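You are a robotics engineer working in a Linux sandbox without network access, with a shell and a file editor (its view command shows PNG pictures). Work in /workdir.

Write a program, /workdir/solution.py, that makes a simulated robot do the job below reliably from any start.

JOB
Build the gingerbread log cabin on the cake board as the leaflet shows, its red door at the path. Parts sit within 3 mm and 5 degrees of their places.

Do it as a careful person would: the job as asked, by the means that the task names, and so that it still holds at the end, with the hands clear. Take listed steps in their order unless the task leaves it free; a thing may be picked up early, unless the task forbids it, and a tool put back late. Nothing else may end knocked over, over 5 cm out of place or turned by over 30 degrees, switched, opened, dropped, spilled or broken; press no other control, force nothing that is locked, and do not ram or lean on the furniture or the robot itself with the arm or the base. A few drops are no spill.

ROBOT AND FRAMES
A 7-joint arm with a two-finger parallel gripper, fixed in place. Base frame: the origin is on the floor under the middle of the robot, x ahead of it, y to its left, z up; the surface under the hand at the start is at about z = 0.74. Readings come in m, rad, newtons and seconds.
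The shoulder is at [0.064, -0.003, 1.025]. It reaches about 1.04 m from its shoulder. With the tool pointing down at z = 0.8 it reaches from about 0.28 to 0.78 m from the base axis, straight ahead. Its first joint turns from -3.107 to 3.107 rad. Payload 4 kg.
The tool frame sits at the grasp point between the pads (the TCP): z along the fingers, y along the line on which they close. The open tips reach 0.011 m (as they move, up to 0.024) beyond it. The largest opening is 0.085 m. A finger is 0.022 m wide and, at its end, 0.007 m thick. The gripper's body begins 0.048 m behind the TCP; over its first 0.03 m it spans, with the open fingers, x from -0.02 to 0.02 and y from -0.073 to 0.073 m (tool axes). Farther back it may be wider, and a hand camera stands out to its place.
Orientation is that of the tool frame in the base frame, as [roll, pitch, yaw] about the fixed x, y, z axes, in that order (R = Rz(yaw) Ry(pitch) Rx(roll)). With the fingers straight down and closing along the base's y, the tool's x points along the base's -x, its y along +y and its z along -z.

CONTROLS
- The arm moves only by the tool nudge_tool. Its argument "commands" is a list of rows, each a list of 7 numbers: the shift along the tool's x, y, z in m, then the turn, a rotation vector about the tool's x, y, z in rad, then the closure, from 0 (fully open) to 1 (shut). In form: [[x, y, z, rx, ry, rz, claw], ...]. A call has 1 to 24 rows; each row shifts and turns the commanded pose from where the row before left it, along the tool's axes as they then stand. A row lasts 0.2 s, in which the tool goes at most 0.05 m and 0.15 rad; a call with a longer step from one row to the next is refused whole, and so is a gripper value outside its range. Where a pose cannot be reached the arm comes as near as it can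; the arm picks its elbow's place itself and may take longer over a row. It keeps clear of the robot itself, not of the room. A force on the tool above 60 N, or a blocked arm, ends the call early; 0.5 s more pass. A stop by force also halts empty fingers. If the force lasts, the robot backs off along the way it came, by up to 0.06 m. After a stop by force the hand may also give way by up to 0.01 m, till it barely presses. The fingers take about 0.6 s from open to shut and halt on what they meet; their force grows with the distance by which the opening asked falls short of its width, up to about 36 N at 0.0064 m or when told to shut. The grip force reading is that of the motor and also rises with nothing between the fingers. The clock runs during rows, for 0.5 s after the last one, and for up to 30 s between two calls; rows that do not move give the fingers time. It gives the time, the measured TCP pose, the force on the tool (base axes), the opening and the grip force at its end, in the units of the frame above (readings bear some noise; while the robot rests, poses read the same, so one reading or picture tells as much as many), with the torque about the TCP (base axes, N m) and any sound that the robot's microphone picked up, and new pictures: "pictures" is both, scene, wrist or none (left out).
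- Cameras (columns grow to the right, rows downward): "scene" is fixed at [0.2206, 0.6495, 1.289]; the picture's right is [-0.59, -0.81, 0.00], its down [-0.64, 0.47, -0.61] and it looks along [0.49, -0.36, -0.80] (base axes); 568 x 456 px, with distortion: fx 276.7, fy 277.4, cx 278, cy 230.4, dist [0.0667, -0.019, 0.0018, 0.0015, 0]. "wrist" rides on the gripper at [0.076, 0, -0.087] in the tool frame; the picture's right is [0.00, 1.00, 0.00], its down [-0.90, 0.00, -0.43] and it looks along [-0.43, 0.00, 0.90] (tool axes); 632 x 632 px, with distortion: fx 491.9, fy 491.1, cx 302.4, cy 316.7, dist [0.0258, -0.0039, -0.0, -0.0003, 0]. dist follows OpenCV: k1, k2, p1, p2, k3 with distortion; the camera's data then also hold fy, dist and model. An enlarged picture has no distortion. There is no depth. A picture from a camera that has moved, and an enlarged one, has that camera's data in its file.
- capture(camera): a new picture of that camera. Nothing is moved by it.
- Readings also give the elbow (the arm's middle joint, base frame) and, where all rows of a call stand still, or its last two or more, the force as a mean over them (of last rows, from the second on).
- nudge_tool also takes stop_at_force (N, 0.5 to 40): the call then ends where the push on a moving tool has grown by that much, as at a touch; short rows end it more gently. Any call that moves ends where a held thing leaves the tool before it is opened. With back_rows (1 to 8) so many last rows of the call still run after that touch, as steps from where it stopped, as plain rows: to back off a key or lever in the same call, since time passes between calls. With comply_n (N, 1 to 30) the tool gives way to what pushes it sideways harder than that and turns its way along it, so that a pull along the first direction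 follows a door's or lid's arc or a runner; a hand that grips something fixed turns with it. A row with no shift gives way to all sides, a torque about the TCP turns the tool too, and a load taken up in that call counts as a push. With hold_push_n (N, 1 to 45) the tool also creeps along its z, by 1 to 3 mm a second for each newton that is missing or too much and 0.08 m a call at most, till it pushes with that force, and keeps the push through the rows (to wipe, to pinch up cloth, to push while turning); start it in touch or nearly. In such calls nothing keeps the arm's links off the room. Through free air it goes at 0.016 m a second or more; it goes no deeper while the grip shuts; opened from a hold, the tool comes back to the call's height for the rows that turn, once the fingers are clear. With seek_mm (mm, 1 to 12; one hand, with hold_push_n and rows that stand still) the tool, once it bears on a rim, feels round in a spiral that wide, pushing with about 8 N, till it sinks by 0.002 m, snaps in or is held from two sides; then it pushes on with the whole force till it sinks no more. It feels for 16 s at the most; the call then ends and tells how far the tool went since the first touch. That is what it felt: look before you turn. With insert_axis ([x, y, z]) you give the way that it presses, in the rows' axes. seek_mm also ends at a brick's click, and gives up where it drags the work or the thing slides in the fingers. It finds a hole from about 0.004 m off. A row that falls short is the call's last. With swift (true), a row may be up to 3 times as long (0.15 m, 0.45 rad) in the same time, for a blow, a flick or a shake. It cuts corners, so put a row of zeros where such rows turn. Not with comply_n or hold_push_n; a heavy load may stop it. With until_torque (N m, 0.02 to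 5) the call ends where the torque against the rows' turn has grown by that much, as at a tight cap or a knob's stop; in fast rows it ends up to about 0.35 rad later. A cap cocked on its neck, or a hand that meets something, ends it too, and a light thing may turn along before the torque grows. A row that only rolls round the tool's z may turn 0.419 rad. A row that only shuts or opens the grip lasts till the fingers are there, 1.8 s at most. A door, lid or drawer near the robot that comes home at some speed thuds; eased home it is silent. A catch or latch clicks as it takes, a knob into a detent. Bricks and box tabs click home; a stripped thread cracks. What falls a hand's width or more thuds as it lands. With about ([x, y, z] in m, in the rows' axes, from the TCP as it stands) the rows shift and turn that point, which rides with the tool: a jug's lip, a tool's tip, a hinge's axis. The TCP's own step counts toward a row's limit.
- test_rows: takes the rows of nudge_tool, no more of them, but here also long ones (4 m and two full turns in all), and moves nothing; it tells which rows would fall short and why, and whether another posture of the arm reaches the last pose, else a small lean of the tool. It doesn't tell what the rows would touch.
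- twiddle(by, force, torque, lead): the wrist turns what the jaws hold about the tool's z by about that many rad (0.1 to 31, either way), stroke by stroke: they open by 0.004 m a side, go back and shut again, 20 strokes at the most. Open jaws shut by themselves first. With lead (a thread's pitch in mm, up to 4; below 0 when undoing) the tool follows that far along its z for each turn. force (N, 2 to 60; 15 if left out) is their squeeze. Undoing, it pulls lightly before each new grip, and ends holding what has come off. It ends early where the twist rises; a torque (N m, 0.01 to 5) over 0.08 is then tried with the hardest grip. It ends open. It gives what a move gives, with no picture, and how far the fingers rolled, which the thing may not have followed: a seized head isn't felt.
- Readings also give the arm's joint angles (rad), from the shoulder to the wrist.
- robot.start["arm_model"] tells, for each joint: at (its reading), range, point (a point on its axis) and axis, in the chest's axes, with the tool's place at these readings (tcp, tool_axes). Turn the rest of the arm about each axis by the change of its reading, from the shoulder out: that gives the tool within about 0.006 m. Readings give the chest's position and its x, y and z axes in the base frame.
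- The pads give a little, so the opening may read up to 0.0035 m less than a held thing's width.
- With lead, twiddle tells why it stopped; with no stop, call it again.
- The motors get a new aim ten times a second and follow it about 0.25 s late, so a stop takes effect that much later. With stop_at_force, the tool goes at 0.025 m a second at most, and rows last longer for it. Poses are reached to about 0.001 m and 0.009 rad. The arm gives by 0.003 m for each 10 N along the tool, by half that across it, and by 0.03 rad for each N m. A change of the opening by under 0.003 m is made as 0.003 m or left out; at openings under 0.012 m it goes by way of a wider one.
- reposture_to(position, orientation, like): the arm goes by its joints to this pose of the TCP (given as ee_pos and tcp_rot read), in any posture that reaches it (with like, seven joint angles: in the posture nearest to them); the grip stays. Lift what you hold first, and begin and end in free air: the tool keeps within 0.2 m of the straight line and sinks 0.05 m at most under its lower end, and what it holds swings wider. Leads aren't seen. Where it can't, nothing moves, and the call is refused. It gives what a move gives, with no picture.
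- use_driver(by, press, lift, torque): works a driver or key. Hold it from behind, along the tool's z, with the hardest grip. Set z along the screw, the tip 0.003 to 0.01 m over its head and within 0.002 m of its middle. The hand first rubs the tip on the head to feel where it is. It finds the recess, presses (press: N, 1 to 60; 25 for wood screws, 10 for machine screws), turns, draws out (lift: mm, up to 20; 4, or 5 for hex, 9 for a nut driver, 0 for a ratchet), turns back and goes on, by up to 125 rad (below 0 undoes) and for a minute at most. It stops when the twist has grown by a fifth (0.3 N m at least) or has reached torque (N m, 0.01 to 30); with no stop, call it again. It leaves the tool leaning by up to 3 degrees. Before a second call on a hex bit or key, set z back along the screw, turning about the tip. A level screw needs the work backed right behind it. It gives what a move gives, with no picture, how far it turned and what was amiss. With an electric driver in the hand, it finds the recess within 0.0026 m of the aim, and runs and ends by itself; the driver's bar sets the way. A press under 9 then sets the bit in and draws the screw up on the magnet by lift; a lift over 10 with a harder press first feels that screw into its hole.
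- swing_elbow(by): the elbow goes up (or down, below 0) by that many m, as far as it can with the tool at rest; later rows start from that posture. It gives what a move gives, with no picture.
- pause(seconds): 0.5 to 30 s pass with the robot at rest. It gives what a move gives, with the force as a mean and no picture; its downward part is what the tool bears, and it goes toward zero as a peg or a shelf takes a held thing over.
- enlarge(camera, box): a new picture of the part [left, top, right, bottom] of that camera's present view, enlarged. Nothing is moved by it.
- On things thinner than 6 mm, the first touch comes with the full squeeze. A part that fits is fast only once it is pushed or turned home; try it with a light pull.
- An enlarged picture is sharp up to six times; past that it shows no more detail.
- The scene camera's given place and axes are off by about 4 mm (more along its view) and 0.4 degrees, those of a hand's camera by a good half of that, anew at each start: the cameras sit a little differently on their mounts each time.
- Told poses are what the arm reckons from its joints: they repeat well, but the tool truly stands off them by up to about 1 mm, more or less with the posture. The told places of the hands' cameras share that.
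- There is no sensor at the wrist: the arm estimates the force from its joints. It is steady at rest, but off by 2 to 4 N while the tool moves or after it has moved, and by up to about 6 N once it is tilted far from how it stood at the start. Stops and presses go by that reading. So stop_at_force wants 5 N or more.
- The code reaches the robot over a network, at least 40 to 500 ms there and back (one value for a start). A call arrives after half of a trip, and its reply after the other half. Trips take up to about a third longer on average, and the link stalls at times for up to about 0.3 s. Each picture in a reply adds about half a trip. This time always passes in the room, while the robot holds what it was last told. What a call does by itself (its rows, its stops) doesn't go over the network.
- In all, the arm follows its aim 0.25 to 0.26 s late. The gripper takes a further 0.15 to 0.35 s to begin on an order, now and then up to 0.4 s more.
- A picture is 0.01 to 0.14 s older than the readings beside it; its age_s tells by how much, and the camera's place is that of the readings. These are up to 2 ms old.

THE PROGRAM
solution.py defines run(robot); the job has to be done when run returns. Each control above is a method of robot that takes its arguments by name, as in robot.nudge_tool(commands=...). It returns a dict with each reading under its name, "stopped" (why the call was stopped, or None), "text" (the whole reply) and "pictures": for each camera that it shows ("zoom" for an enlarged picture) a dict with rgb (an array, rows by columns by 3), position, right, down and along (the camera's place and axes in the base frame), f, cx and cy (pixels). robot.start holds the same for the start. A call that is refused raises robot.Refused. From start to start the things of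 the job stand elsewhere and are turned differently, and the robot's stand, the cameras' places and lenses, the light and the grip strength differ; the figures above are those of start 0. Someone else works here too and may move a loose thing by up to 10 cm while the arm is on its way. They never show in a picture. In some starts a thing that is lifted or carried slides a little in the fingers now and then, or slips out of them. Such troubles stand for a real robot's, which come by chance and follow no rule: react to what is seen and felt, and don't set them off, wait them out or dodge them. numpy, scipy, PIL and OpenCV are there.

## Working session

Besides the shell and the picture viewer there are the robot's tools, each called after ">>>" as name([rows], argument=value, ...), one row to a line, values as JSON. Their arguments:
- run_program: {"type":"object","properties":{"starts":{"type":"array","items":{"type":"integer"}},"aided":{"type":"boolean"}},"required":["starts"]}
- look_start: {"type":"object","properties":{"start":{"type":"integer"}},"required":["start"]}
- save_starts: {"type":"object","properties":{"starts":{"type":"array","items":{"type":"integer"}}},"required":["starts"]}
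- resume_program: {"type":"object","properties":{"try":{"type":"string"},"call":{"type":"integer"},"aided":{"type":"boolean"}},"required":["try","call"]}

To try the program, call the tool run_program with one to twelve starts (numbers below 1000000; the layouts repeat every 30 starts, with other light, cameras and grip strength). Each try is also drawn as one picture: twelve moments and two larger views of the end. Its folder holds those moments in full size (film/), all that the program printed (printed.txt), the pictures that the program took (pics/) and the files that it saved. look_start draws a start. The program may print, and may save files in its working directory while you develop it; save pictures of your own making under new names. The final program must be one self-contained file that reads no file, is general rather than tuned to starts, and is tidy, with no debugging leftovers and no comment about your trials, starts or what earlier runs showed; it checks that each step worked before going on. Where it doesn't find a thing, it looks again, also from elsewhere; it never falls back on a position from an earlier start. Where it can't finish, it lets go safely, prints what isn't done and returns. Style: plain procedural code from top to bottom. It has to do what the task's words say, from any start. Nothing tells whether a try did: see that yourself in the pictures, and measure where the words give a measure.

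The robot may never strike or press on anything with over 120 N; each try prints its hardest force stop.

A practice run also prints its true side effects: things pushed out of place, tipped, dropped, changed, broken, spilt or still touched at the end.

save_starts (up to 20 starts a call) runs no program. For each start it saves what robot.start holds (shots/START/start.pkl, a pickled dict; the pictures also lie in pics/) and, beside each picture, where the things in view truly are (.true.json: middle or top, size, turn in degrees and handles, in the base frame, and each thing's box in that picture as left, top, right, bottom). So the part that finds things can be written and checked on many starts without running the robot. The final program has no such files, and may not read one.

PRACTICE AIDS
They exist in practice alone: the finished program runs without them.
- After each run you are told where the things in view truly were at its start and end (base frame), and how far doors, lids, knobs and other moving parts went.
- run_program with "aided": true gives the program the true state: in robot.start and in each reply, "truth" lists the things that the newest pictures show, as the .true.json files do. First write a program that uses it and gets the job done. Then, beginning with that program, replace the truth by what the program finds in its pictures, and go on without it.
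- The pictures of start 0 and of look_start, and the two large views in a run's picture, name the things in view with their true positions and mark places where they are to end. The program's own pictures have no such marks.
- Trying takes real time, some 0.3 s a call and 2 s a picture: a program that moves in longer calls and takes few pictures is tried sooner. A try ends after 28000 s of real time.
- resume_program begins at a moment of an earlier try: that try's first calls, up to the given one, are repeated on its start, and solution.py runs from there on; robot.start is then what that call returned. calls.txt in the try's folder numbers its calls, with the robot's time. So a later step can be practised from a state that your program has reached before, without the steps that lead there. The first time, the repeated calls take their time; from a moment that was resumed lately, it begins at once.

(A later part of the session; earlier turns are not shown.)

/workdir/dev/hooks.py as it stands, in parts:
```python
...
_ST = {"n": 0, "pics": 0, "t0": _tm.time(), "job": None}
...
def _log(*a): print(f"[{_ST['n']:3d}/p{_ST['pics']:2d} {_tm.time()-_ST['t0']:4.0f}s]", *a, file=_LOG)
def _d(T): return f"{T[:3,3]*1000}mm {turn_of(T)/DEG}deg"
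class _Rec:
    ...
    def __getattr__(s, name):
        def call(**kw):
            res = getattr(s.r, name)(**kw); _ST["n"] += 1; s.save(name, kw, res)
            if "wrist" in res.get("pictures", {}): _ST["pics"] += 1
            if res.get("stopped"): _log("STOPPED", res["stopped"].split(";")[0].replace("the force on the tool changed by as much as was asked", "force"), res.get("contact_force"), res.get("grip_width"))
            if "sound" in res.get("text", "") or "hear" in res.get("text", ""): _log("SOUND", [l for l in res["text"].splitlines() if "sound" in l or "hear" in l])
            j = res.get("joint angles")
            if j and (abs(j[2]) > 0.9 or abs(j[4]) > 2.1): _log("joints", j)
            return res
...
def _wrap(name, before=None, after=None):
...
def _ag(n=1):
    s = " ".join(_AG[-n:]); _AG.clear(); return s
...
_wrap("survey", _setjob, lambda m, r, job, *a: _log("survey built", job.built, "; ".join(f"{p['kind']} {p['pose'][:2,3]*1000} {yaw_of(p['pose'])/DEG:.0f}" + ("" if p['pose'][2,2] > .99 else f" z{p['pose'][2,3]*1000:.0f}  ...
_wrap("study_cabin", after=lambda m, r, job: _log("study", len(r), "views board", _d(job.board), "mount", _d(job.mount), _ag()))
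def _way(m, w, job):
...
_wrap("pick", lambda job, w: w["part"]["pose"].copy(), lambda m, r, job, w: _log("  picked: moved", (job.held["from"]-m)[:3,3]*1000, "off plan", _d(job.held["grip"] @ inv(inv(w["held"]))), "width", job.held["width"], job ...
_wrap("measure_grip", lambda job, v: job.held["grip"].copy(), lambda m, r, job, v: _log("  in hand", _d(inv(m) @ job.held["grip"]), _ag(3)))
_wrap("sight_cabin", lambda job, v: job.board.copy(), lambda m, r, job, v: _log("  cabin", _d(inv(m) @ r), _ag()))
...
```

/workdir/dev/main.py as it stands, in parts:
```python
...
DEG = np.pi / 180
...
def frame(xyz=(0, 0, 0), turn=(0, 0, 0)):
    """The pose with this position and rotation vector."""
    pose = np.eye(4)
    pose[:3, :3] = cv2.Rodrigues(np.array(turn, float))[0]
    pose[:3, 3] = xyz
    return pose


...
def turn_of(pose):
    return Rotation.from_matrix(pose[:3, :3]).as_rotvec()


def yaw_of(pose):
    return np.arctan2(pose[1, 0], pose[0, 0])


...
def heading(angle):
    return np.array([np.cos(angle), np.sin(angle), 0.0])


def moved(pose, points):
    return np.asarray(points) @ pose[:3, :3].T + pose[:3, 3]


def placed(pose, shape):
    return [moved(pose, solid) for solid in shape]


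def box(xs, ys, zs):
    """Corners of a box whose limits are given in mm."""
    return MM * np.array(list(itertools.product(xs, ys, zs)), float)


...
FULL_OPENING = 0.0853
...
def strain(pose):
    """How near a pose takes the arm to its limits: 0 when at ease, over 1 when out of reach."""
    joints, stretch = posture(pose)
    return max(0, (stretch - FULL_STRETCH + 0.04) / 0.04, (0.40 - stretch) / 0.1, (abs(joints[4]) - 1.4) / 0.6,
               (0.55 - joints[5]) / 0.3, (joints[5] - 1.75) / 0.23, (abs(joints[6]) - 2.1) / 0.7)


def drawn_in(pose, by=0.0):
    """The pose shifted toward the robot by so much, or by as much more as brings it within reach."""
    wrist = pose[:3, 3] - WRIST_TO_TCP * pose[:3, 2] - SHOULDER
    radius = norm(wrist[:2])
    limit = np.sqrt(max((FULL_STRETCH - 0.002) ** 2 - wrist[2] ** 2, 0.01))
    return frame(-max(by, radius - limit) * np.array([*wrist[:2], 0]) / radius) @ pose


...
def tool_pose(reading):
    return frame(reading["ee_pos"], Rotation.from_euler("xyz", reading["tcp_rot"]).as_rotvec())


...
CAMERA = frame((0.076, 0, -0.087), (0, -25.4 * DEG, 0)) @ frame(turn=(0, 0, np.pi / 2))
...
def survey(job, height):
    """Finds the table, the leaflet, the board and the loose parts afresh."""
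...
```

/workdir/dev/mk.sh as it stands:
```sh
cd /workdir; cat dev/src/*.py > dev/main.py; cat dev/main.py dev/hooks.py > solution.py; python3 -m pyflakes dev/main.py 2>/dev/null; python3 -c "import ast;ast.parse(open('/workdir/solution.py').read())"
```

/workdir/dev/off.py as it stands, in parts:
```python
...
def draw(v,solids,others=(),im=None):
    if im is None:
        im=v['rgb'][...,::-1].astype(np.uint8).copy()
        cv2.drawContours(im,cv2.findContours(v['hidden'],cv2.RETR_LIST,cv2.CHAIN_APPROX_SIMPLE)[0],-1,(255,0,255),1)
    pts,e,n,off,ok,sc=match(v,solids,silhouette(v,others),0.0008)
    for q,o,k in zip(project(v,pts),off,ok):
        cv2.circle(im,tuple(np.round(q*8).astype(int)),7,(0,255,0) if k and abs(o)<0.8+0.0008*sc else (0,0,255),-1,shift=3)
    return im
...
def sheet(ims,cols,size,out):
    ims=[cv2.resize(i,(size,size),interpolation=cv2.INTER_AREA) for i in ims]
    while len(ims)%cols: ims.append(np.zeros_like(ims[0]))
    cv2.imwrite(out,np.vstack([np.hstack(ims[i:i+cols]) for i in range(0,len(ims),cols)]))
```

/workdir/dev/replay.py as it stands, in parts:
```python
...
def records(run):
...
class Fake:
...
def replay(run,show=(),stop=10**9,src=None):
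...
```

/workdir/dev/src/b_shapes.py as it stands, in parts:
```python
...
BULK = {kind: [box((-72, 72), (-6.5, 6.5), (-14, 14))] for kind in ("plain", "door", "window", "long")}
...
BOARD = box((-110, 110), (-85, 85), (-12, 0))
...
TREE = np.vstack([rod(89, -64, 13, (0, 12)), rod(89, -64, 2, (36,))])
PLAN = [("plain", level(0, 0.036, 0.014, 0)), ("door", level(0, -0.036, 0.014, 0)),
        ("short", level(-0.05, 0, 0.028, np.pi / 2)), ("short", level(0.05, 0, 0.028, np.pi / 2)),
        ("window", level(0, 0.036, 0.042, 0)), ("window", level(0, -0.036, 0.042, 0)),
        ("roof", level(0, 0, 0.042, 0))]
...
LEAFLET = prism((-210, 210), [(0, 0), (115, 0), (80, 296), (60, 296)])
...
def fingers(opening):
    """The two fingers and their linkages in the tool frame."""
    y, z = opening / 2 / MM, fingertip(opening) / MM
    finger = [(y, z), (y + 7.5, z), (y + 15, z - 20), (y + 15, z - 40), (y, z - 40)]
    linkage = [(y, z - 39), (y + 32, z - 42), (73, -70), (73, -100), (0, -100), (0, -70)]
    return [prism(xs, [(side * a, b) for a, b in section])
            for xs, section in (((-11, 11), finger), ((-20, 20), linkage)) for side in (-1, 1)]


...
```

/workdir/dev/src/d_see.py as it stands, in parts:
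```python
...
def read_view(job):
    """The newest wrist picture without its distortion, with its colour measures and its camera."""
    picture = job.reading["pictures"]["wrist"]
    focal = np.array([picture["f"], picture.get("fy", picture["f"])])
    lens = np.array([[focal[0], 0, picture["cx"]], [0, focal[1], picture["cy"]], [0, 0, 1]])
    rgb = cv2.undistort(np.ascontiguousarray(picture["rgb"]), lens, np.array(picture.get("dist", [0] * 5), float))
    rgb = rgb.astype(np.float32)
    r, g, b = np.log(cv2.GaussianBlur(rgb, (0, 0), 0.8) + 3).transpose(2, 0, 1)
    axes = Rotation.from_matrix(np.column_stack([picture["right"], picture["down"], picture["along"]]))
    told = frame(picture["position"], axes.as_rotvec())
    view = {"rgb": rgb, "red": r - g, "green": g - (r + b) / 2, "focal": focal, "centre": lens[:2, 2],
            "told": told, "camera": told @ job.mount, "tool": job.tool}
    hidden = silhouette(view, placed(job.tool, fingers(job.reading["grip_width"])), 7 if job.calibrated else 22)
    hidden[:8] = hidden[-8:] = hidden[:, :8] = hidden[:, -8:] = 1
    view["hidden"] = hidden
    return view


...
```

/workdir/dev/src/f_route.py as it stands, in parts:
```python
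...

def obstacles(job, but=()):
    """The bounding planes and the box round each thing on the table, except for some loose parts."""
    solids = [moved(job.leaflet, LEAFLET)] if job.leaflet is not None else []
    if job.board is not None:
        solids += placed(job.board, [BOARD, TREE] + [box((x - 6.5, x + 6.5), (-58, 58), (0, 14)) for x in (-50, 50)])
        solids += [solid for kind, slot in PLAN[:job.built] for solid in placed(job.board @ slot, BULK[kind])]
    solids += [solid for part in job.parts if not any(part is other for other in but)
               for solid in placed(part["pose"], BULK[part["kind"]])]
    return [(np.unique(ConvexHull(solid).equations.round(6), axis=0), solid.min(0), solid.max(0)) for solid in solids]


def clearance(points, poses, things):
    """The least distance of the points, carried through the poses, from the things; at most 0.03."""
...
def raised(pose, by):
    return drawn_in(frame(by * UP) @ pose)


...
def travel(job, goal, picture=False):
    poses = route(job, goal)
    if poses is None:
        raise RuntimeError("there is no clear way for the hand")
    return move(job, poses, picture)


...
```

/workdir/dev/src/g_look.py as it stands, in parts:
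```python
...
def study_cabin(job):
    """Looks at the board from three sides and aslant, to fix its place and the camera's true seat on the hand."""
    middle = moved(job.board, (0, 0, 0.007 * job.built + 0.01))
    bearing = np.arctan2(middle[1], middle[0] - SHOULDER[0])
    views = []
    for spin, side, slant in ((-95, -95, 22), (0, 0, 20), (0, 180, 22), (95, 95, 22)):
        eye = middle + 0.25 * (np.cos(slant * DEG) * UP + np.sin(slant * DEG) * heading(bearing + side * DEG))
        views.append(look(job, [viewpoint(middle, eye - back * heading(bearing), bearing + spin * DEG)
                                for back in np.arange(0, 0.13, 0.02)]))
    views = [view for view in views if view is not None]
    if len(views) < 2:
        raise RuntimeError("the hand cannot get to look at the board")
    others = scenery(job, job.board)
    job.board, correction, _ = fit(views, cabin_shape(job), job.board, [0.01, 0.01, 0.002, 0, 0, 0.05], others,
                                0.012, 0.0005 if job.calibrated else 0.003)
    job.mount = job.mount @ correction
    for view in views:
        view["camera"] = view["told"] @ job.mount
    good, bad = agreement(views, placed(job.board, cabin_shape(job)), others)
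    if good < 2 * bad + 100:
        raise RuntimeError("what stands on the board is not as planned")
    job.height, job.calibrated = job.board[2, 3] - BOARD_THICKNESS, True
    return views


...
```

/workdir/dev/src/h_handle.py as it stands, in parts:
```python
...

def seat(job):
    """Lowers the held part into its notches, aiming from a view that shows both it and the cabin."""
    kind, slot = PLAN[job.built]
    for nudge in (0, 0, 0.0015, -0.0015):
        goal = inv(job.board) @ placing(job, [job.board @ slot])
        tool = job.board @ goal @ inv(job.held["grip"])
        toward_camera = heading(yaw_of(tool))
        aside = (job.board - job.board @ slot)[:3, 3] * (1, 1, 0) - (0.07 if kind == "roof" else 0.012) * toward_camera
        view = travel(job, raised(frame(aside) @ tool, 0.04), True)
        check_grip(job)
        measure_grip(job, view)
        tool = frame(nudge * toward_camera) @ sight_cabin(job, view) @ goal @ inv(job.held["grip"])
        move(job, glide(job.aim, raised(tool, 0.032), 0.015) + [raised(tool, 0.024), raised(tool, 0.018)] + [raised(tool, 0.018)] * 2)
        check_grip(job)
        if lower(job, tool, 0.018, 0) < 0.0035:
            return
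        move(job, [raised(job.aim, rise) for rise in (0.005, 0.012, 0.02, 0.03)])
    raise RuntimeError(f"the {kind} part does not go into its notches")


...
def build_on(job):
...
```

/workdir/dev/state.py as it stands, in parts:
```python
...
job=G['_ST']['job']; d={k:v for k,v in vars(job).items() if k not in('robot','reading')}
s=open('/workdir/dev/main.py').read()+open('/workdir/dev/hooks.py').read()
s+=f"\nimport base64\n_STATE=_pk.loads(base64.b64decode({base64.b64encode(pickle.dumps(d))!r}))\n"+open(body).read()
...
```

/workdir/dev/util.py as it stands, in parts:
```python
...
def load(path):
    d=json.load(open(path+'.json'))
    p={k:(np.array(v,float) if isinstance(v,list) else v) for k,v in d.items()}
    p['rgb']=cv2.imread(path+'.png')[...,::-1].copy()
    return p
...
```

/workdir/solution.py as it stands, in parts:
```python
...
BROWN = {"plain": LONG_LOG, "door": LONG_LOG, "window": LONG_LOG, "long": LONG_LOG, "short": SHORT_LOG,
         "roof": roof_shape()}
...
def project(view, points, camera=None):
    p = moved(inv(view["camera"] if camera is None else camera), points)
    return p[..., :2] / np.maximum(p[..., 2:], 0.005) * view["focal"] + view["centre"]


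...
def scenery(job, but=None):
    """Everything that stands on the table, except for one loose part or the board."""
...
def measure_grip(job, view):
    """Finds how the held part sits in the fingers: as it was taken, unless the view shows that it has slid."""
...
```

```bash
cd /workdir && python3 - <<'EOF'
p='dev/src/f_route.py'; s=open(p).read()
s=s.replace('''def obstacles(job, but=()):
    """The bounding planes and the box round each thing on the table, except for some loose parts."""
    solids = [moved(job.leaflet, LEAFLET)] if job.leaflet is not None else []
    if job.board is not None:
        solids += placed(job.board, [BOARD, TREE] + [box((x - 6.5, x + 6.5), (-58, 58), (0, 14)) for x in (-50, 50)])
        solids += [solid for kind, slot in PLAN[:job.built] for solid in placed(job.board @ slot, BULK[kind])]
    solids += [solid for part in job.parts if not any(part is other for other in but)
               for solid in placed(part["pose"], BULK[part["kind"]])]
    return [(np.unique(ConvexHull(solid).equations.round(6), axis=0), solid.min(0), solid.max(0)) for solid in solids]
''','''def bounds(solids):
    """The bounding planes of each solid, and the box round it."""
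    return [(np.unique(ConvexHull(solid).equations.round(6), axis=0), solid.min(0), solid.max(0)) for solid in solids]


def gingerbread(job, but=()):
    """Plain solids round the sills, the parts built on and the loose parts, except for some of these."""
    solids = placed(job.board, [box((x - 6.5, x + 6.5), (-58, 58), (0, 14)) for x in (-50, 50)])
    solids += [solid for kind, slot in PLAN[:job.built] for solid in placed(job.board @ slot, BULK[kind])]
    return solids + [solid for part in job.parts if not any(part is other for other in but)
                     for solid in placed(part["pose"], BULK[part["kind"]])]


def obstacles(job, but=()):
    """The bounds of everything on the table, except for some loose parts."""
    solids = [moved(job.leaflet, LEAFLET)] if job.leaflet is not None else []
    if job.board is not None:
        solids += placed(job.board, [BOARD, TREE]) + gingerbread(job, but)
    return bounds(solids)
''')
open(p,'w').write(s)
p='dev/src/h_handle.py'; s=open(p).read()
s=s.replace('''def seat(job):
''','''def sighting_pose(job, tool):
    """Where to look from before lowering to a pose: above the cabin, with no gingerbread behind the held part's end."""
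    kind, grip = job.held["kind"], job.held["grip"]
    above = raised(frame((job.board - tool @ grip)[:3, 3] * (1, 1, 0)) @ tool, 0.04)
    toward_camera = heading(yaw_of(tool))
    if kind == "roof":
        return frame(-0.07 * toward_camera) @ above
    corners = moved(grip, BULK[kind][0])
    rays = np.vstack([np.linspace(end, end + 1.2 * (end - CAMERA[:3, 3]), 60) for end in corners[corners[:, 0] > 0]])
    things = bounds(gingerbread(job))
    options = [(shift, drawn_in(frame(shift * toward_camera) @ above)) for shift in np.arange(-0.035, 0.04, 0.004)]
    return max(options, key=lambda o: min(clearance(rays, [o[1]], things), 0.008) - 0.03 * abs(o[0] + 0.005)
               - max(strain(o[1]) - 1, 0))[1]


def seat(job):
''')
s=s.replace('''        aside = (job.board - job.board @ slot)[:3, 3] * (1, 1, 0) - (0.07 if kind == "roof" else 0.012) * toward_camera
        view = travel(job, raised(frame(aside) @ tool, 0.04), True)
''','''        view = travel(job, sighting_pose(job, tool), True)
''')
open(p,'w').write(s)
p='dev/src/b_shapes.py'; s=open(p).read()
s=s.replace("(73, -100), (0, -100), (0, -70)]","(73, -100), (y, -100)]")
open(p,'w').write(s)
EOF
cat > dev/src/i_run.py <<'EOF'
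def run(robot):
    job = types.SimpleNamespace(robot=robot, reading=robot.start, tool=tool_pose(robot.start), aim=tool_pose(robot.start),
                                opening=FULL_OPENING, mount=np.eye(4), calibrated=False, height=0.74, table=None,
                                leaflet=None, board=None, parts=[], held=None, built=0)
    for attempt in range(4):
        try:
            if job.held is not None:
                if abs(job.reading["grip_width"] - job.held["width"]) < 0.002:
                    return
                job.held = None
            survey(job, 0.56)
            while job.built < len(PLAN):
                build_on(job)
            break
        except RuntimeError as trouble:
            print(trouble)
EOF
python3 - <<'EOF'
p='/workdir/dev/hooks.py'; s=open(p).read()
s=s.replace('''            if res.get("stopped"):''','''            if res.get("truth") and _ST["job"] is not None and _ST["job"].held is not None: _ST["truth"] = res["truth"]
            if res.get("stopped"):''')
s=s.replace('''_wrap("measure_grip", lambda job, v: job.held["grip"].copy(), lambda m, r, job, v: _log("  in hand", _d(inv(m) @ job.held["grip"]), _ag(3)))''',
'''def _true(job):
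    t = _ST.pop("truth", None)
    if not t: return ""
    t = t["things"] if isinstance(t, dict) else t
    P = job.tool @ job.held["grip"]; c = moved(P, (0, 0, 0.0445 * (job.held["kind"] == "roof")))
    th = min(t, key=lambda x: norm(np.array(x["centre"]) - c))
    return f"TRUE {P[:3,:3].T @ (np.array(th['centre']) - c) * 1000} tilt {th['tilt']}"
_wrap("measure_grip", lambda job, v: job.held["grip"].copy(), lambda m, r, job, v: _log("  in hand", _d(inv(m) @ job.held["grip"]), _ag(3), _true(job)))''')
open(p,'w').write(s)
EOF
sh dev/mk.sh
```

```text
(no output)
```

>>> run_program(starts=[0,1,2,5], aided=true)

```text
start 0: the program ran to its end; ended at 87 s after 24 calls; force stops 0; side effects: gc plain is still touched; picture: runs/012_start0/film.png
truly, at the start (base frame, m): cake board middle [0.574, 0.313, 0.764], turned -55.0 degrees; door log middle [0.384, 0.454, 0.754], turned -41.0 degrees; long log middle [0.642, 0.079, 0.754], turned 119.0 degrees; short log middle [0.35, 0.587, 0.754], turned -12.0 degrees; window log middle [0.326, 0.429, 0.754], turned -45.0 degrees; short log middle [0.829, 0.049, 0.754], turned 64.0 degrees; window log middle [0.459, 0.502, 0.754], turned 161.0 degrees; cabin roof middle [0.745, 0.169, 0.784], turned 37.0 degrees; cabin leaflet middle [0.712, 0.43, 0.888], turned -45.0 degrees
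truly, at the end (base frame, m): cake board middle [0.574, 0.313, 0.764], turned -54.0 degrees; door log middle [0.384, 0.454, 0.754], turned -41.0 degrees; long log middle [0.604, 0.334, 0.796], turned -54.0 degrees; short log middle [0.35, 0.587, 0.754], turned -12.0 degrees; window log middle [0.326, 0.429, 0.754], turned -45.0 degrees; short log middle [0.829, 0.049, 0.754], turned 64.0 degrees; window log middle [0.459, 0.502, 0.754], turned 161.0 degrees; cabin roof middle [0.745, 0.169, 0.784], turned 37.0 degrees; cabin leaflet middle [0.712, 0.43, 0.888], turned -45.0 degrees
the plain part cannot be put down as it is held

start 1: the program ran to its end; ended at 202 s after 70 calls; force stops 0; side effects: gc window0 is still touched; picture: runs/012_start1/film.png
truly, at the start (base frame, m): cake board middle [0.529, 0.349, 0.764], turned -50.0 degrees; door log middle [0.343, 0.534, 0.754], turned -47.0 degrees; long log middle [0.645, 0.083, 0.754], turned 138.0 degrees; short log middle [0.203, 0.566, 0.754], turned 6.0 degrees; window log middle [0.295, 0.47, 0.754], turned -20.0 degrees; short log middle [0.785, 0.001, 0.754], turned -10.0 degrees; window log middle [0.38, 0.625, 0.754], turned 87.0 degrees; cabin roof middle [0.72, 0.175, 0.784], turned -22.0 degrees
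truly, at the end (base frame, m): cake board middle [0.529, 0.349, 0.764], turned -50.0 degrees; door log middle [0.501, 0.326, 0.766], turned 130.0 degrees; long log middle [0.557, 0.372, 0.766], turned -50.0 degrees; short log middle [0.497, 0.388, 0.78], turned 40.0 degrees; window log middle [0.53, 0.35, 0.833], turned 130.0 degrees; short log middle [0.561, 0.311, 0.78], turned 40.0 degrees; window log middle [0.38, 0.625, 0.754], turned 87.0 degrees; cabin roof middle [0.72, 0.175, 0.784], turned -22.0 degrees; cabin leaflet middle [0.68, 0.466, 0.888], turned -45.0 degrees
the window part cannot be made out in the fingers

start 2: the program ran to its end; ended at 68 s after 20 calls; force stops 0; side effects: gc plain is still touched; picture: runs/012_start2/film.png
truly, at the start (base frame, m): cake board middle [0.562, 0.239, 0.764], turned -52.0 degrees; door log middle [0.452, 0.406, 0.754], turned -168.0 degrees; long log middle [0.659, 0.037, 0.754], turned -33.0 degrees; short log middle [0.307, 0.594, 0.754], turned 1.0 degrees; window log middle [0.284, 0.425, 0.754], turned -56.0 degrees; short log middle [0.771, -0.098, 0.754], turned 165.0 degrees; window log middle [0.416, 0.565, 0.754], turned -116.0 degrees; cabin roof middle [0.837, 0.027, 0.784], turned 137.0 degrees; cabin leaflet middle [0.677, 0.398, 0.888], turned -45.0 degrees
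truly, at the end (base frame, m): cake board middle [0.562, 0.24, 0.764], turned -52.0 degrees; door log middle [0.452, 0.406, 0.754], turned -168.0 degrees; long log middle [0.59, 0.264, 0.791], turned 128.0 degrees; window log middle [0.284, 0.425, 0.754], turned -56.0 degrees; short log middle [0.771, -0.098, 0.754], turned 165.0 degrees; window log middle [0.416, 0.565, 0.754], turned -116.0 degrees; cabin roof middle [0.837, 0.027, 0.784], turned 137.0 degrees; cabin leaflet middle [0.677, 0.398, 0.888], turned -45.0 degrees
the plain part cannot be put down as it is held

start 5: the program ran to its end; ended at 113 s after 31 calls; force stops 0; side effects: gc door is still touched; picture: runs/012_start5/film.png
truly, at the start (base frame, m): cake board middle [0.501, 0.299, 0.764], turned -40.0 degrees; door log middle [0.316, 0.417, 0.754], turned -24.0 degrees; long log middle [0.524, 0.093, 0.754], turned -35.0 degrees; short log middle [0.334, 0.56, 0.754], turned -143.0 degrees; window log middle [0.198, 0.432, 0.754], turned 140.0 degrees; short log middle [0.766, -0.003, 0.754], turned 112.0 degrees; window log middle [0.458, 0.608, 0.754], turned 105.0 degrees; cabin roof middle [0.675, 0.139, 0.784], turned 21.0 degrees
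truly, at the end (base frame, m): cake board middle [0.501, 0.299, 0.764], turned -40.0 degrees; door log middle [0.501, 0.299, 0.807], turned 140.0 degrees; long log middle [0.524, 0.326, 0.766], turned 140.0 degrees; short log middle [0.334, 0.56, 0.754], turned -143.0 degrees; window log middle [0.198, 0.432, 0.754], turned 140.0 degrees; short log middle [0.766, -0.003, 0.754], turned 112.0 degrees; window log middle [0.458, 0.608, 0.754], turned 105.0 degrees; cabin roof middle [0.675, 0.139, 0.784], turned 21.0 degrees; cabin leaflet middle [0.683, 0.384, 0.888], turned -47.0 degrees
the door part cannot be made out in the fingers
```

```bash
cd /workdir; for s in 0 1 2 5; do echo "--- $s"; grep -v "changes\|picked\|cabin \[" runs/012_start$s/log.txt | cut -c1-150 | sed 's/ force \[.*//' | head -40; done
```

```text
--- 0
[  8/p 6   14s] study 3 views board [572.  313.4 752.1]mm [  0.    0.  -54.5]deg mount [ 0.5  1.2 -2.7]mm [-0. -0. -0.]deg 1380/2(t0.11)
[ 10/p 8   25s] survey built 0 roof [742.8 169.7] 37; plain [640.   79.1] 119; window [456.5 502.2] 161; door [381.5 453.5] 139; window [323.4 428.7] 
[ 10/p 8   25s] == next 0 plain final cost 0.9 pitch 10 skew [ 0. -0.  0.] open 29
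[ 17/p11   36s]   in hand [-1.6 -0.9 -3.1]mm [-0.   3.4  0.1]deg 49/117(t0.49) 167/5(t0.24) TRUE [ 1.6  1.4 -2.8] tilt 0
[ 19/p11   38s]   lowered to 3.5 off [0.6 0.2]
[ 21/p12   41s]   in hand [0.6 0.  5.2]mm [ 0.  11.4  0.1]deg 160/52(t0.20) 120/119(t0.27) 192/7(t0.14) TRUE [ 2.3  0.8 -7.6] tilt 1
[ 23/p12   44s] STOPPED stopped in row 11:
[ 23/p12   44s]   lowered to 7.3 off [0.3 0. ]
[ 24/p12   45s] RAISED in seat : the plain part cannot be put down as it is held
[ 24/p12   45s] end
--- 1
[  9/p 7   13s] study 3 views board [528.  349.5 752.1]mm [  0.    0.  -50.5]deg mount [-0.6  1.6 -0.8]mm [ 0.2 -0.  -0. ]deg 1394/0(t0.13)
[ 12/p10   26s] survey built 0 roof [719.2 176.4] 158; window [294. 471.] 160; plain [644.   83.4] 138; door [342.5 534.6] 133; window [379.4 626.4] 8
[ 12/p10   26s] == next 0 plain final cost 0.6 pitch 0 skew [0. 0. 0.] open 29
[ 19/p13   36s]   in hand [-1.8  0.2  0. ]mm [-0.  -0.  -0.1]deg 144/2(t0.25) TRUE [ 0.5 -0.4 -1.8] tilt 0
[ 21/p13   39s]   lowered to 1.1 off [0.6 0.7]
[ 24/p14   41s] == next 1 door final cost 1.5 pitch 0 skew [0. 0. 0.] open 29
[ 31/p17   53s]   in hand [-2.  -0.3 -4.4]mm [-0.  -0.9 -0. ]deg 48/150(t0.26) 123/97(t0.17) 72/120(t0.12) TRUE [ 1.7 -0.3 -0.1] tilt 0
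[ 33/p17   55s]   lowered to -0.2 off [-0.3 -0. ]
[ 36/p18   58s] == next 2 short final cost 0.6 pitch 0 skew [0. 0. 0.] open 29
[ 42/p21   66s]   in hand [0.5 1.  0. ]mm [ 0. -0. -0.]deg 54/91(t0.26) 53/88(t0.16) 113/29(t0.19) TRUE [ 0.2 -1.2 -0.3] tilt 1
[ 44/p21   69s]   lowered to 0.3 off [-0.2 -0. ]
[ 47/p22   72s] == next 3 short final cost 0.9 pitch 10 skew [-0.  0.  0.] open 29
[ 54/p25   83s]   in hand [-0.4 -1.2  1.7]mm [-0. -5. -0.]deg 116/16(t0.22) 119/17(t0.20) 116/0(t0.17) TRUE [-0.9  1.2 -2. ] tilt 0
[ 56/p25   86s]   lowered to 6.7 off [1.  1.1]
[ 58/p26   89s]   in hand [-0.3  0.3  0.1]mm [-0.  -0.  -0.1]deg 115/4(t0.25) TRUE [-0.4  1.2 -1.5] tilt 0
[ 60/p26   91s]   lowered to 0.5 off [-0.4 -0.1]
[ 63/p27   95s] == next 4 window final cost 0.6 pitch 0 skew [0. 0. 0.] open 29
[ 70/p30  107s] RAISED in measure_grip : the window part cannot be made out in the fingers
[ 70/p30  107s] end
--- 2
[  8/p 6   13s] study 3 views board [561.5 239.3 751. ]mm [  0.    0.  -52.2]deg mount [-1.2 -1.2 -3.7]mm [-0.  0.  0.]deg 1378/0(t0.16)
[ 10/p 7   21s] survey built 0 roof [838.1  28. ] 137; plain [659.1  38. ] 147; door [452.2 408.4] 12; short [771.8 -96.7] 164
[ 10/p 7   21s] == next 0 plain final cost 0.6 pitch 0 skew [0. 0. 0.] open 29
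[ 17/p10   31s]   in hand [-1.9 -1.3  3. ]mm [-0.  -8.8  0.1]deg 112/109(t0.22) 153/22(t0.15) 145/54(t0.20) TRUE [-1.   1.2 -4.7] tilt 1
[ 19/p10   33s]   lowered to 5.2 off [ 1.2 -0.4]
[ 20/p10   34s] RAISED in seat : the plain part cannot be put down as it is held
[ 20/p10   34s] end
--- 5
[  1/p 0    1s] joints [2.176, -0.654, 1.382, 1.292, 0.686, 1.904, 2.56]
[ 10/p 8   16s] study 3 views board [501.6 297.3 751.6]mm [  0.    0.  -40.4]deg mount [ 1.   0.5 -1.3]mm [ 0.4 -0.2 -0.1]deg 1386/6(t0.10)
[ 12/p10   29s] survey built 0 roof [676.4 137.8] 21; window [198.2 431. ] 140; plain [524.6  92. ] 145; window [459.3 606.5] 105; door [317.2 415.3] 
[ 12/p10   29s] == next 0 plain final cost 0.6 pitch 0 skew [0. 0. 0.] open 29
[ 19/p13   40s]   in hand [1.8 0.6 0. ]mm [-0.  0.  0.]deg 79/111(t0.21) 104/80(t0.13) 89/94(t0.24) TRUE [-1.6  0.1  0.8] tilt 0
[ 21/p13   42s]   lowered to 0.4 off [-0.4  0.3]
[ 24/p14   45s] == next 1 door final cost 0.6 pitch 0 skew [0. 0. 0.] open 29
[ 31/p17   56s] RAISED in measure_grip : the door part cannot be made out in the fingers
[ 31/p17   56s] end
```

```bash
cd /workdir && cat > dev/ih.py <<'EOF'
"""collects (job, view) at each measure_grip call of the given runs, by replaying their own code"""
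import sys; sys.path.insert(0,'/workdir/dev')
from replay import *
import copy
def collect(run,fn='measure_grip'):
    out=[]; G={'_REPLAY':1,'_LOGNAME':'/dev/null','__name__':'x'}
    exec(compile(open(f'{run}/solution.py').read(),'solution','exec'),G)
    f=G[fn]; rv=G['read_view']
    def read_view(job):
        v=rv(job); v['k']=job.reading['pictures']['wrist']['k']; return v
    def g(job,*a):
        d={k:v for k,v in vars(job).items() if k!='robot'}; d['reading']={k:v for k,v in job.reading.items() if k!='pictures'}; d['file']=job.reading['pictures']['wrist']['file']; d['pic']={k:v for k,v in job.reading['pictures']['wrist'].items() if k!='rgb'}
        d['name']=f"{run[5:]}/p{job.reading['pictures']['wrist']['k']}"; out.append(copy.deepcopy(d)); return f(job,*a)
    G[fn]=g; G['read_view']=read_view
    try: G['run'](Fake(run))
    except (End,RuntimeError): pass
    return out
def restore(d):
    job=types.SimpleNamespace(**copy.deepcopy(d)); job.reading['pictures']={'wrist':{**d['pic'],'rgb':cv2.imread(d['file'])[...,::-1].copy()}}
    return job,M.read_view(job)
if __name__=='__main__':
    for run in sys.argv[2:]: pickle.dump(collect(run,sys.argv[1]),open(f'{run}/{sys.argv[1]}.pkl','wb'))
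EOF
python3 dev/ih.py measure_grip runs/011_start0 runs/012_start{0,1} & python3 dev/ih.py measure_grip runs/012_start{2,5}; wait
cat > dev/t10.py <<'EOF'
from ih import *
D={d['name']:d for f in glob.glob('runs/*/measure_grip.pkl') for d in pickle.load(open(f,'rb'))}
ims=[]
for n in sys.argv[1:]:
    job,v=restore(D[n]); h=job.held
    ims.append(draw(v,placed(v['tool']@h['grip'],BROWN[h['kind']]),scenery(job,h)))
sheet(ims,3,600,'dev/a.png')
EOF
python3 dev/t10.py 012_start0/p11 012_start1/p17 012_start1/p30 012_start2/p10 012_start5/p13 012_start5/p17
```

```text
the plain part cannot be put down as it is held
the door part cannot be made out in the fingers
the plain part cannot be put down as it is held
the window part cannot be made out in the fingers
```

View /workdir/dev/a.png

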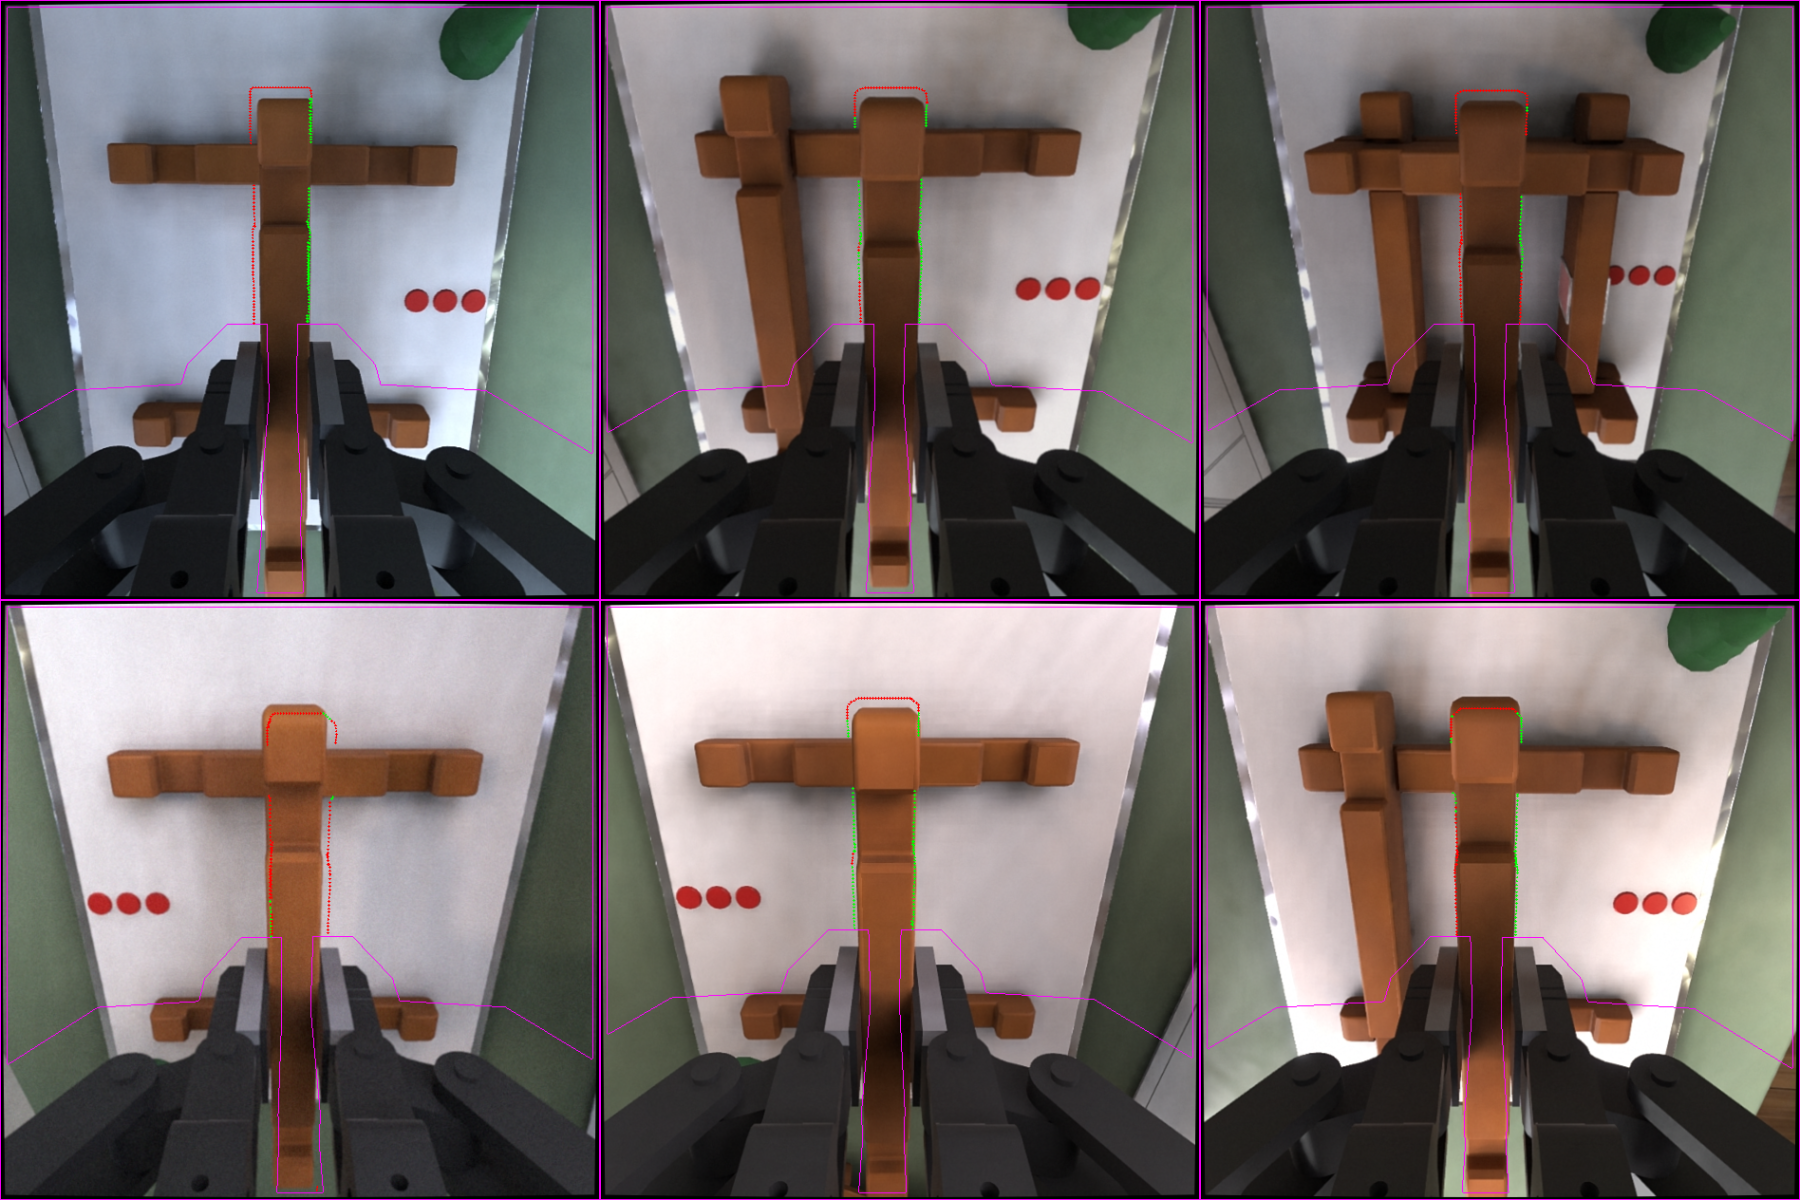

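```bash
cd /workdir && cat > dev/t11.py <<'EOF'
from replay import *
run=sys.argv[1]
rec=records(run)
G=replay(run,(),int(sys.argv[2]),f'{run}/solution.py')
for name,ks,solids,others,r in G['CHECKS']:
    if len(ks)==1 and ks[0]>=int(sys.argv[3]) and len(solids)==4:
        v=G['VIEWS'][ks[0]]; P=np.vstack(solids); q=moved(inv(v['tool']),P); px=project(v,P)
        print(name,ks,r,'tool x',q[:,0].min()*1000,q[:,0].max()*1000,'z',q[:,2].min()*1000,'row',px[:,1].min(), 'cam',(inv(v['tool'])@v['camera'])[:3,3]*1000)
for i,(n,kw,r) in enumerate(rec[:int(sys.argv[2])+1]):
    if i>=11: print(i,r['ee_pos'],r['tcp_rot'],r['grip_width'],r['pictures'].get('wrist',{}).get('k'),r['pictures'].get('wrist',{}).get('age_s'))
f={r['pictures']['wrist']['k']:r['pictures']['wrist']['file'] for n,kw,r in rec if 'wrist' in r['pictures']}
k=int(sys.argv[3])
cv2.imwrite('dev/a.png',np.hstack([cv2.resize(cv2.imread(f[j])[60:632,230:380],None,fx=2,fy=2) for j in (k,k+1)]))
EOF
python3 dev/t11.py runs/012_start0 17 10
```

```text
fit_part [10] (np.int64(480), np.int64(3)) tool x -72.52680552015116 73.52348082931005 z -8.29230288059235 row 97.94620036936033 cam [ 76.3  -1.1 -90.6]
measure_grip [11] (np.int64(49), np.int64(117)) tool x -72.72709585068726 73.26357481679707 z -8.077498274371763 row 92.69223501433319 cam [ 75.4   1.6 -90.9]
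measure_grip [11] (np.int64(167), np.int64(5)) tool x -74.43132895039007 71.23099229826624 z -9.190860610177044 row 102.25995398674812 cam [ 75.4   1.6 -90.9]
11 [0.6498, 0.0615, 0.8601] [3.138, -0.173, 2.088] 0.06 9 0.118
12 [0.6465, 0.0686, 0.8161] [3.138, -0.173, 2.086] 0.0291 None None
13 [0.6418, 0.0749, 0.7713] [3.14, -0.173, 2.077] 0.0291 10 0.102
14 [0.6422, 0.0751, 0.7715] [3.14, -0.173, 2.077] 0.0128 None None
15 [0.6424, 0.075, 0.8139] [3.138, -0.173, 2.077] 0.0128 None None
16 [0.5713, 0.3018, 0.8509] [3.14, -0.173, -0.693] 0.0124 None None
17 [0.5657, 0.3215, 0.8235] [3.138, -0.173, -0.944] 0.0124 11 0.115
```

View /workdir/dev/a.png

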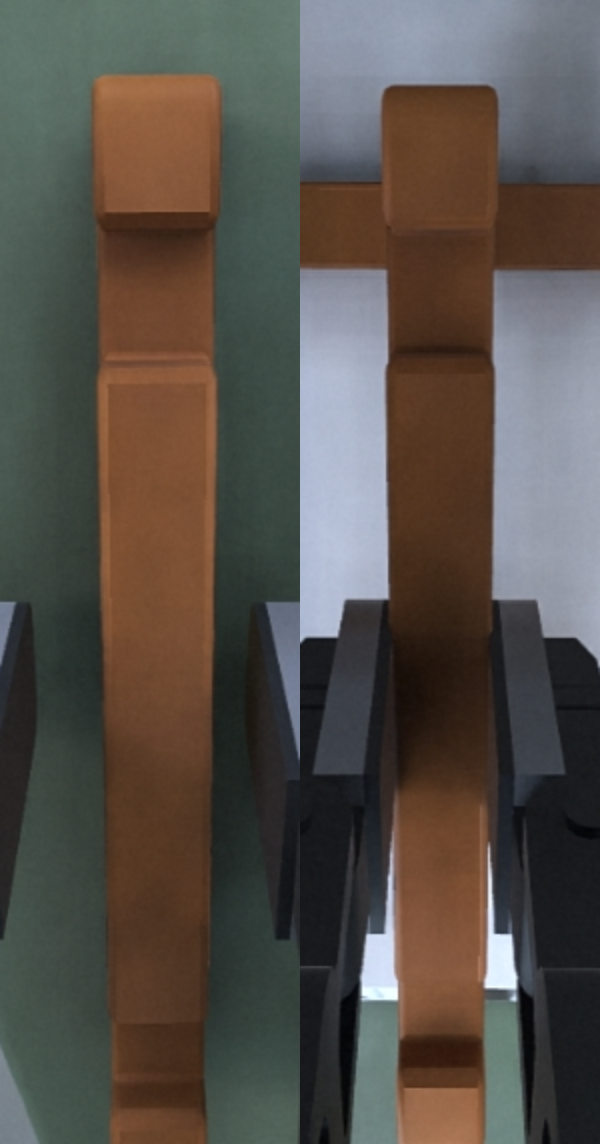

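```bash
cd /workdir && cat > dev/t12.py <<'EOF'
from replay import *
np.set_printoptions(precision=2,suppress=True,linewidth=170)
for run in sys.argv[1:]:
    A=[];B=[];rows=[]
    for n,kw,r in records(run):
        p=r['pictures'].get('wrist')
        if p:
            T=tool_pose(r); C=frame(p['position'],Rotation.from_matrix(np.column_stack([p['right'],p['down'],p['along']])).as_rotvec())
            D=inv(T)@C; E=inv(CAMERA)@D
            rows.append(f"{p['k']} yaw {r['tcp_rot'][2]:.2f} {D[:3,3]*1000} {turn_of(E)/DEG}")
            A.append(np.hstack([T[:3,:3],np.eye(3)])); B.append(C[:3,3]-T[:3,3])
    A=np.vstack(A);B=np.hstack(B); x=np.linalg.lstsq(A,B,rcond=None)[0]
    print(run,'tool part',x[:3]*1000,'base part',x[3:]*1000,'rms',np.std(A@x-B)*1000)
    if run==sys.argv[1]: print('\n'.join(rows))
EOF
python3 dev/t12.py runs/012_start0 runs/012_start1 runs/012_start5 runs/012_start2 runs/011_start0
```

```text
runs/012_start0 tool part [ 75.68  -0.03 -87.01] base part [-1.27 -0.18  0.77] rms 0.1561880063664095
0 yaw 3.14 [ 76.7  -0.4 -88.1] [ 0.01  0.13 -0.04]
1 yaw 0.58 [ 75.07  -0.75 -88.16] [-0.08 -0.05 -0.  ]
2 yaw 0.20 [ 74.87   0.01 -88.38] [-0.14 -0.04 -0.04]
3 yaw 0.86 [ 75.26  -0.69 -88.22] [-0.09 -0.1  -0.03]
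4 yaw -1.11 [ 75.14   1.25 -87.85] [-0.15  0.05 -0.06]
5 yaw 0.55 [ 74.77  -0.68 -87.54] [-0.14  0.03 -0.08]
6 yaw 2.21 [ 76.47  -1.01 -87.91] [-0.04 -0.    0.04]
7 yaw 0.95 [ 74.77  -0.89 -87.55] [-0.16 -0.06 -0.09]
8 yaw 0.16 [ 74.15   0.09 -87.51] [-0.18 -0.03 -0.03]
9 yaw 2.09 [ 76.25  -1.17 -87.28] [-0.02 -0.05  0.03]
10 yaw 2.08 [ 76.2  -1.6 -87.7] [-0.   -0.01 -0.05]
11 yaw -0.94 [ 75.32   1.11 -87.94] [-0.19 -0.01  0.01]
12 yaw -0.95 [ 75.25   1.25 -87.94] [-0.12 -0.01 -0.07]
runs/012_start1 tool part [ 75.7   -0.02 -86.96] base part [-0.72  0.9   0.66] rms 0.1656949753597515
runs/012_start5 tool part [ 75.68   0.04 -86.84] base part [ 0.88 -0.5   0.77] rms 0.1452991466960552
runs/012_start2 tool part [ 75.62   0.01 -86.99] base part [-1.39 -0.13  0.91] rms 0.1606233757867791
runs/011_start0 tool part [ 75.68  -0.01 -87.2 ] base part [-1.22 -0.18  0.59] rms 0.14239538276500205
```

```bash
cd /workdir && python3 - <<'EOF'
import re
p='dev/src/d_see.py'; s=open(p).read()
s=s.replace('''    axes = Rotation.from_matrix(np.column_stack([picture["right"], picture["down"], picture["along"]]))
    told = frame(picture["position"], axes.as_rotvec())
''','')
s=s.replace('''            "told": told, "camera": told @ job.mount, "tool": job.tool}''','''            "tool": job.tool, "camera": job.tool @ job.mount}''')
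s=s.replace('''def read_view(job):''','''def told_mount(reading):
    """The wrist camera's pose in the tool frame, as a reading tells it."""
    picture = reading["pictures"]["wrist"]
    axes = Rotation.from_matrix(np.column_stack([picture["right"], picture["down"], picture["along"]]))
    return inv(tool_pose(reading)) @ frame(picture["position"], axes.as_rotvec())


def read_view(job):''')
open(p,'w').write(s)
p='dev/src/g_look.py'; s=open(p).read()
s=s.replace('view["told"] @ job.mount','view["tool"] @ job.mount')
open(p,'w').write(s)
p='dev/src/i_run.py'; s=open(p).read()
s=s.replace('mount=np.eye(4)','mount=told_mount(robot.start)')
open(p,'w').write(s)
p='dev/hooks.py'; s=open(p).read()
s=s.replace('"mount", _d(job.mount)','"mount", _d(inv(CAMERA) @ job.mount)')
open(p,'w').write(s)
EOF
sh dev/mk.sh
```

```text
(no output)
```

>>> run_program(starts=[0,1,2,5], aided=true)

```text
start 0: the program ran to its end; ended at 219 s after 65 calls; force stops 0; side effects: gc window1 is still touched; picture: runs/013_start0/film.png
truly, at the start (base frame, m): cake board middle [0.574, 0.313, 0.764], turned -55.0 degrees; door log middle [0.384, 0.454, 0.754], turned -41.0 degrees; long log middle [0.642, 0.079, 0.754], turned 119.0 degrees; short log middle [0.35, 0.587, 0.754], turned -12.0 degrees; window log middle [0.326, 0.429, 0.754], turned -45.0 degrees; short log middle [0.829, 0.049, 0.754], turned 64.0 degrees; window log middle [0.459, 0.502, 0.754], turned 161.0 degrees; cabin roof middle [0.745, 0.169, 0.784], turned 37.0 degrees; cabin leaflet middle [0.712, 0.43, 0.888], turned -45.0 degrees
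truly, at the end (base frame, m): cake board middle [0.574, 0.313, 0.764], turned -55.0 degrees; door log middle [0.545, 0.293, 0.766], turned 126.0 degrees; long log middle [0.604, 0.334, 0.766], turned -54.0 degrees; short log middle [0.545, 0.354, 0.78], turned -145.0 degrees; window log middle [0.326, 0.429, 0.754], turned -45.0 degrees; short log middle [0.604, 0.273, 0.78], turned 35.0 degrees; window log middle [0.575, 0.312, 0.833], turned -54.0 degrees; cabin roof middle [0.745, 0.169, 0.784], turned 37.0 degrees; cabin leaflet middle [0.712, 0.43, 0.888], turned -45.0 degrees
the window part cannot be made out in the fingers

start 1: the program ran to its end; ended at 106 s after 34 calls; force stops 0; side effects: gc door is still touched; picture: runs/013_start1/film.png
truly, at the start (base frame, m): cake board middle [0.529, 0.349, 0.764], turned -50.0 degrees; door log middle [0.343, 0.534, 0.754], turned -47.0 degrees; long log middle [0.645, 0.083, 0.754], turned 138.0 degrees; short log middle [0.203, 0.566, 0.754], turned 6.0 degrees; window log middle [0.295, 0.47, 0.754], turned -20.0 degrees; short log middle [0.785, 0.001, 0.754], turned -10.0 degrees; window log middle [0.38, 0.625, 0.754], turned 87.0 degrees; cabin roof middle [0.72, 0.175, 0.784], turned -22.0 degrees
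truly, at the end (base frame, m): cake board middle [0.529, 0.349, 0.764], turned -50.0 degrees; door log middle [0.504, 0.324, 0.803], turned 130.0 degrees; long log middle [0.557, 0.372, 0.766], turned -50.0 degrees; short log middle [0.203, 0.566, 0.754], turned 6.0 degrees; window log middle [0.295, 0.47, 0.754], turned -20.0 degrees; window log middle [0.38, 0.625, 0.754], turned 87.0 degrees; cabin roof middle [0.72, 0.175, 0.784], turned -22.0 degrees; cabin leaflet middle [0.68, 0.466, 0.888], turned -45.0 degrees
the door part cannot be put down as it is held

start 2: the program ran to its end; ended at 170 s after 44 calls; force stops 0; side effects: none; picture: runs/013_start2/film.png
truly, at the start (base frame, m): cake board middle [0.562, 0.239, 0.764], turned -52.0 degrees; door log middle [0.452, 0.406, 0.754], turned -168.0 degrees; long log middle [0.659, 0.037, 0.754], turned -33.0 degrees; short log middle [0.307, 0.594, 0.754], turned 1.0 degrees; window log middle [0.284, 0.425, 0.754], turned -56.0 degrees; short log middle [0.771, -0.098, 0.754], turned 165.0 degrees; window log middle [0.416, 0.565, 0.754], turned -116.0 degrees; cabin roof middle [0.837, 0.027, 0.784], turned 137.0 degrees; cabin leaflet middle [0.677, 0.398, 0.888], turned -45.0 degrees
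truly, at the end (base frame, m): cake board middle [0.562, 0.239, 0.764], turned -52.0 degrees; door log middle [0.452, 0.406, 0.754], turned -168.0 degrees; long log middle [0.591, 0.262, 0.766], turned 128.0 degrees; short log middle [0.307, 0.594, 0.754], turned 1.0 degrees; window log middle [0.284, 0.425, 0.754], turned -56.0 degrees; short log middle [0.771, -0.098, 0.754], turned 165.0 degrees; window log middle [0.416, 0.565, 0.754], turned -116.0 degrees; cabin roof middle [0.837, 0.027, 0.784], turned 137.0 degrees; cabin leaflet middle [0.677, 0.398, 0.888], turned -45.0 degrees
things round the door part are not where they were
things round the door part are not where they were
things round the door part are not where they were
things round the door part are not where they were

start 5: the program ran to its end; ended at 113 s after 31 calls; force stops 0; side effects: gc door is still touched; picture: runs/013_start5/film.png
truly, at the start (base frame, m): cake board middle [0.501, 0.299, 0.764], turned -40.0 degrees; door log middle [0.316, 0.417, 0.754], turned -24.0 degrees; long log middle [0.524, 0.093, 0.754], turned -35.0 degrees; short log middle [0.334, 0.56, 0.754], turned -143.0 degrees; window log middle [0.198, 0.432, 0.754], turned 140.0 degrees; short log middle [0.766, -0.003, 0.754], turned 112.0 degrees; window log middle [0.458, 0.608, 0.754], turned 105.0 degrees; cabin roof middle [0.675, 0.139, 0.784], turned 21.0 degrees
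truly, at the end (base frame, m): cake board middle [0.501, 0.299, 0.764], turned -40.0 degrees; door log middle [0.498, 0.3, 0.806], turned 140.0 degrees; long log middle [0.524, 0.326, 0.766], turned 140.0 degrees; short log middle [0.334, 0.56, 0.754], turned -143.0 degrees; window log middle [0.198, 0.432, 0.754], turned 140.0 degrees; short log middle [0.766, -0.003, 0.754], turned 112.0 degrees; window log middle [0.458, 0.608, 0.754], turned 105.0 degrees; cabin roof middle [0.675, 0.139, 0.784], turned 21.0 degrees; cabin leaflet middle [0.683, 0.384, 0.888], turned -47.0 degrees
the door part cannot be made out in the fingers
```

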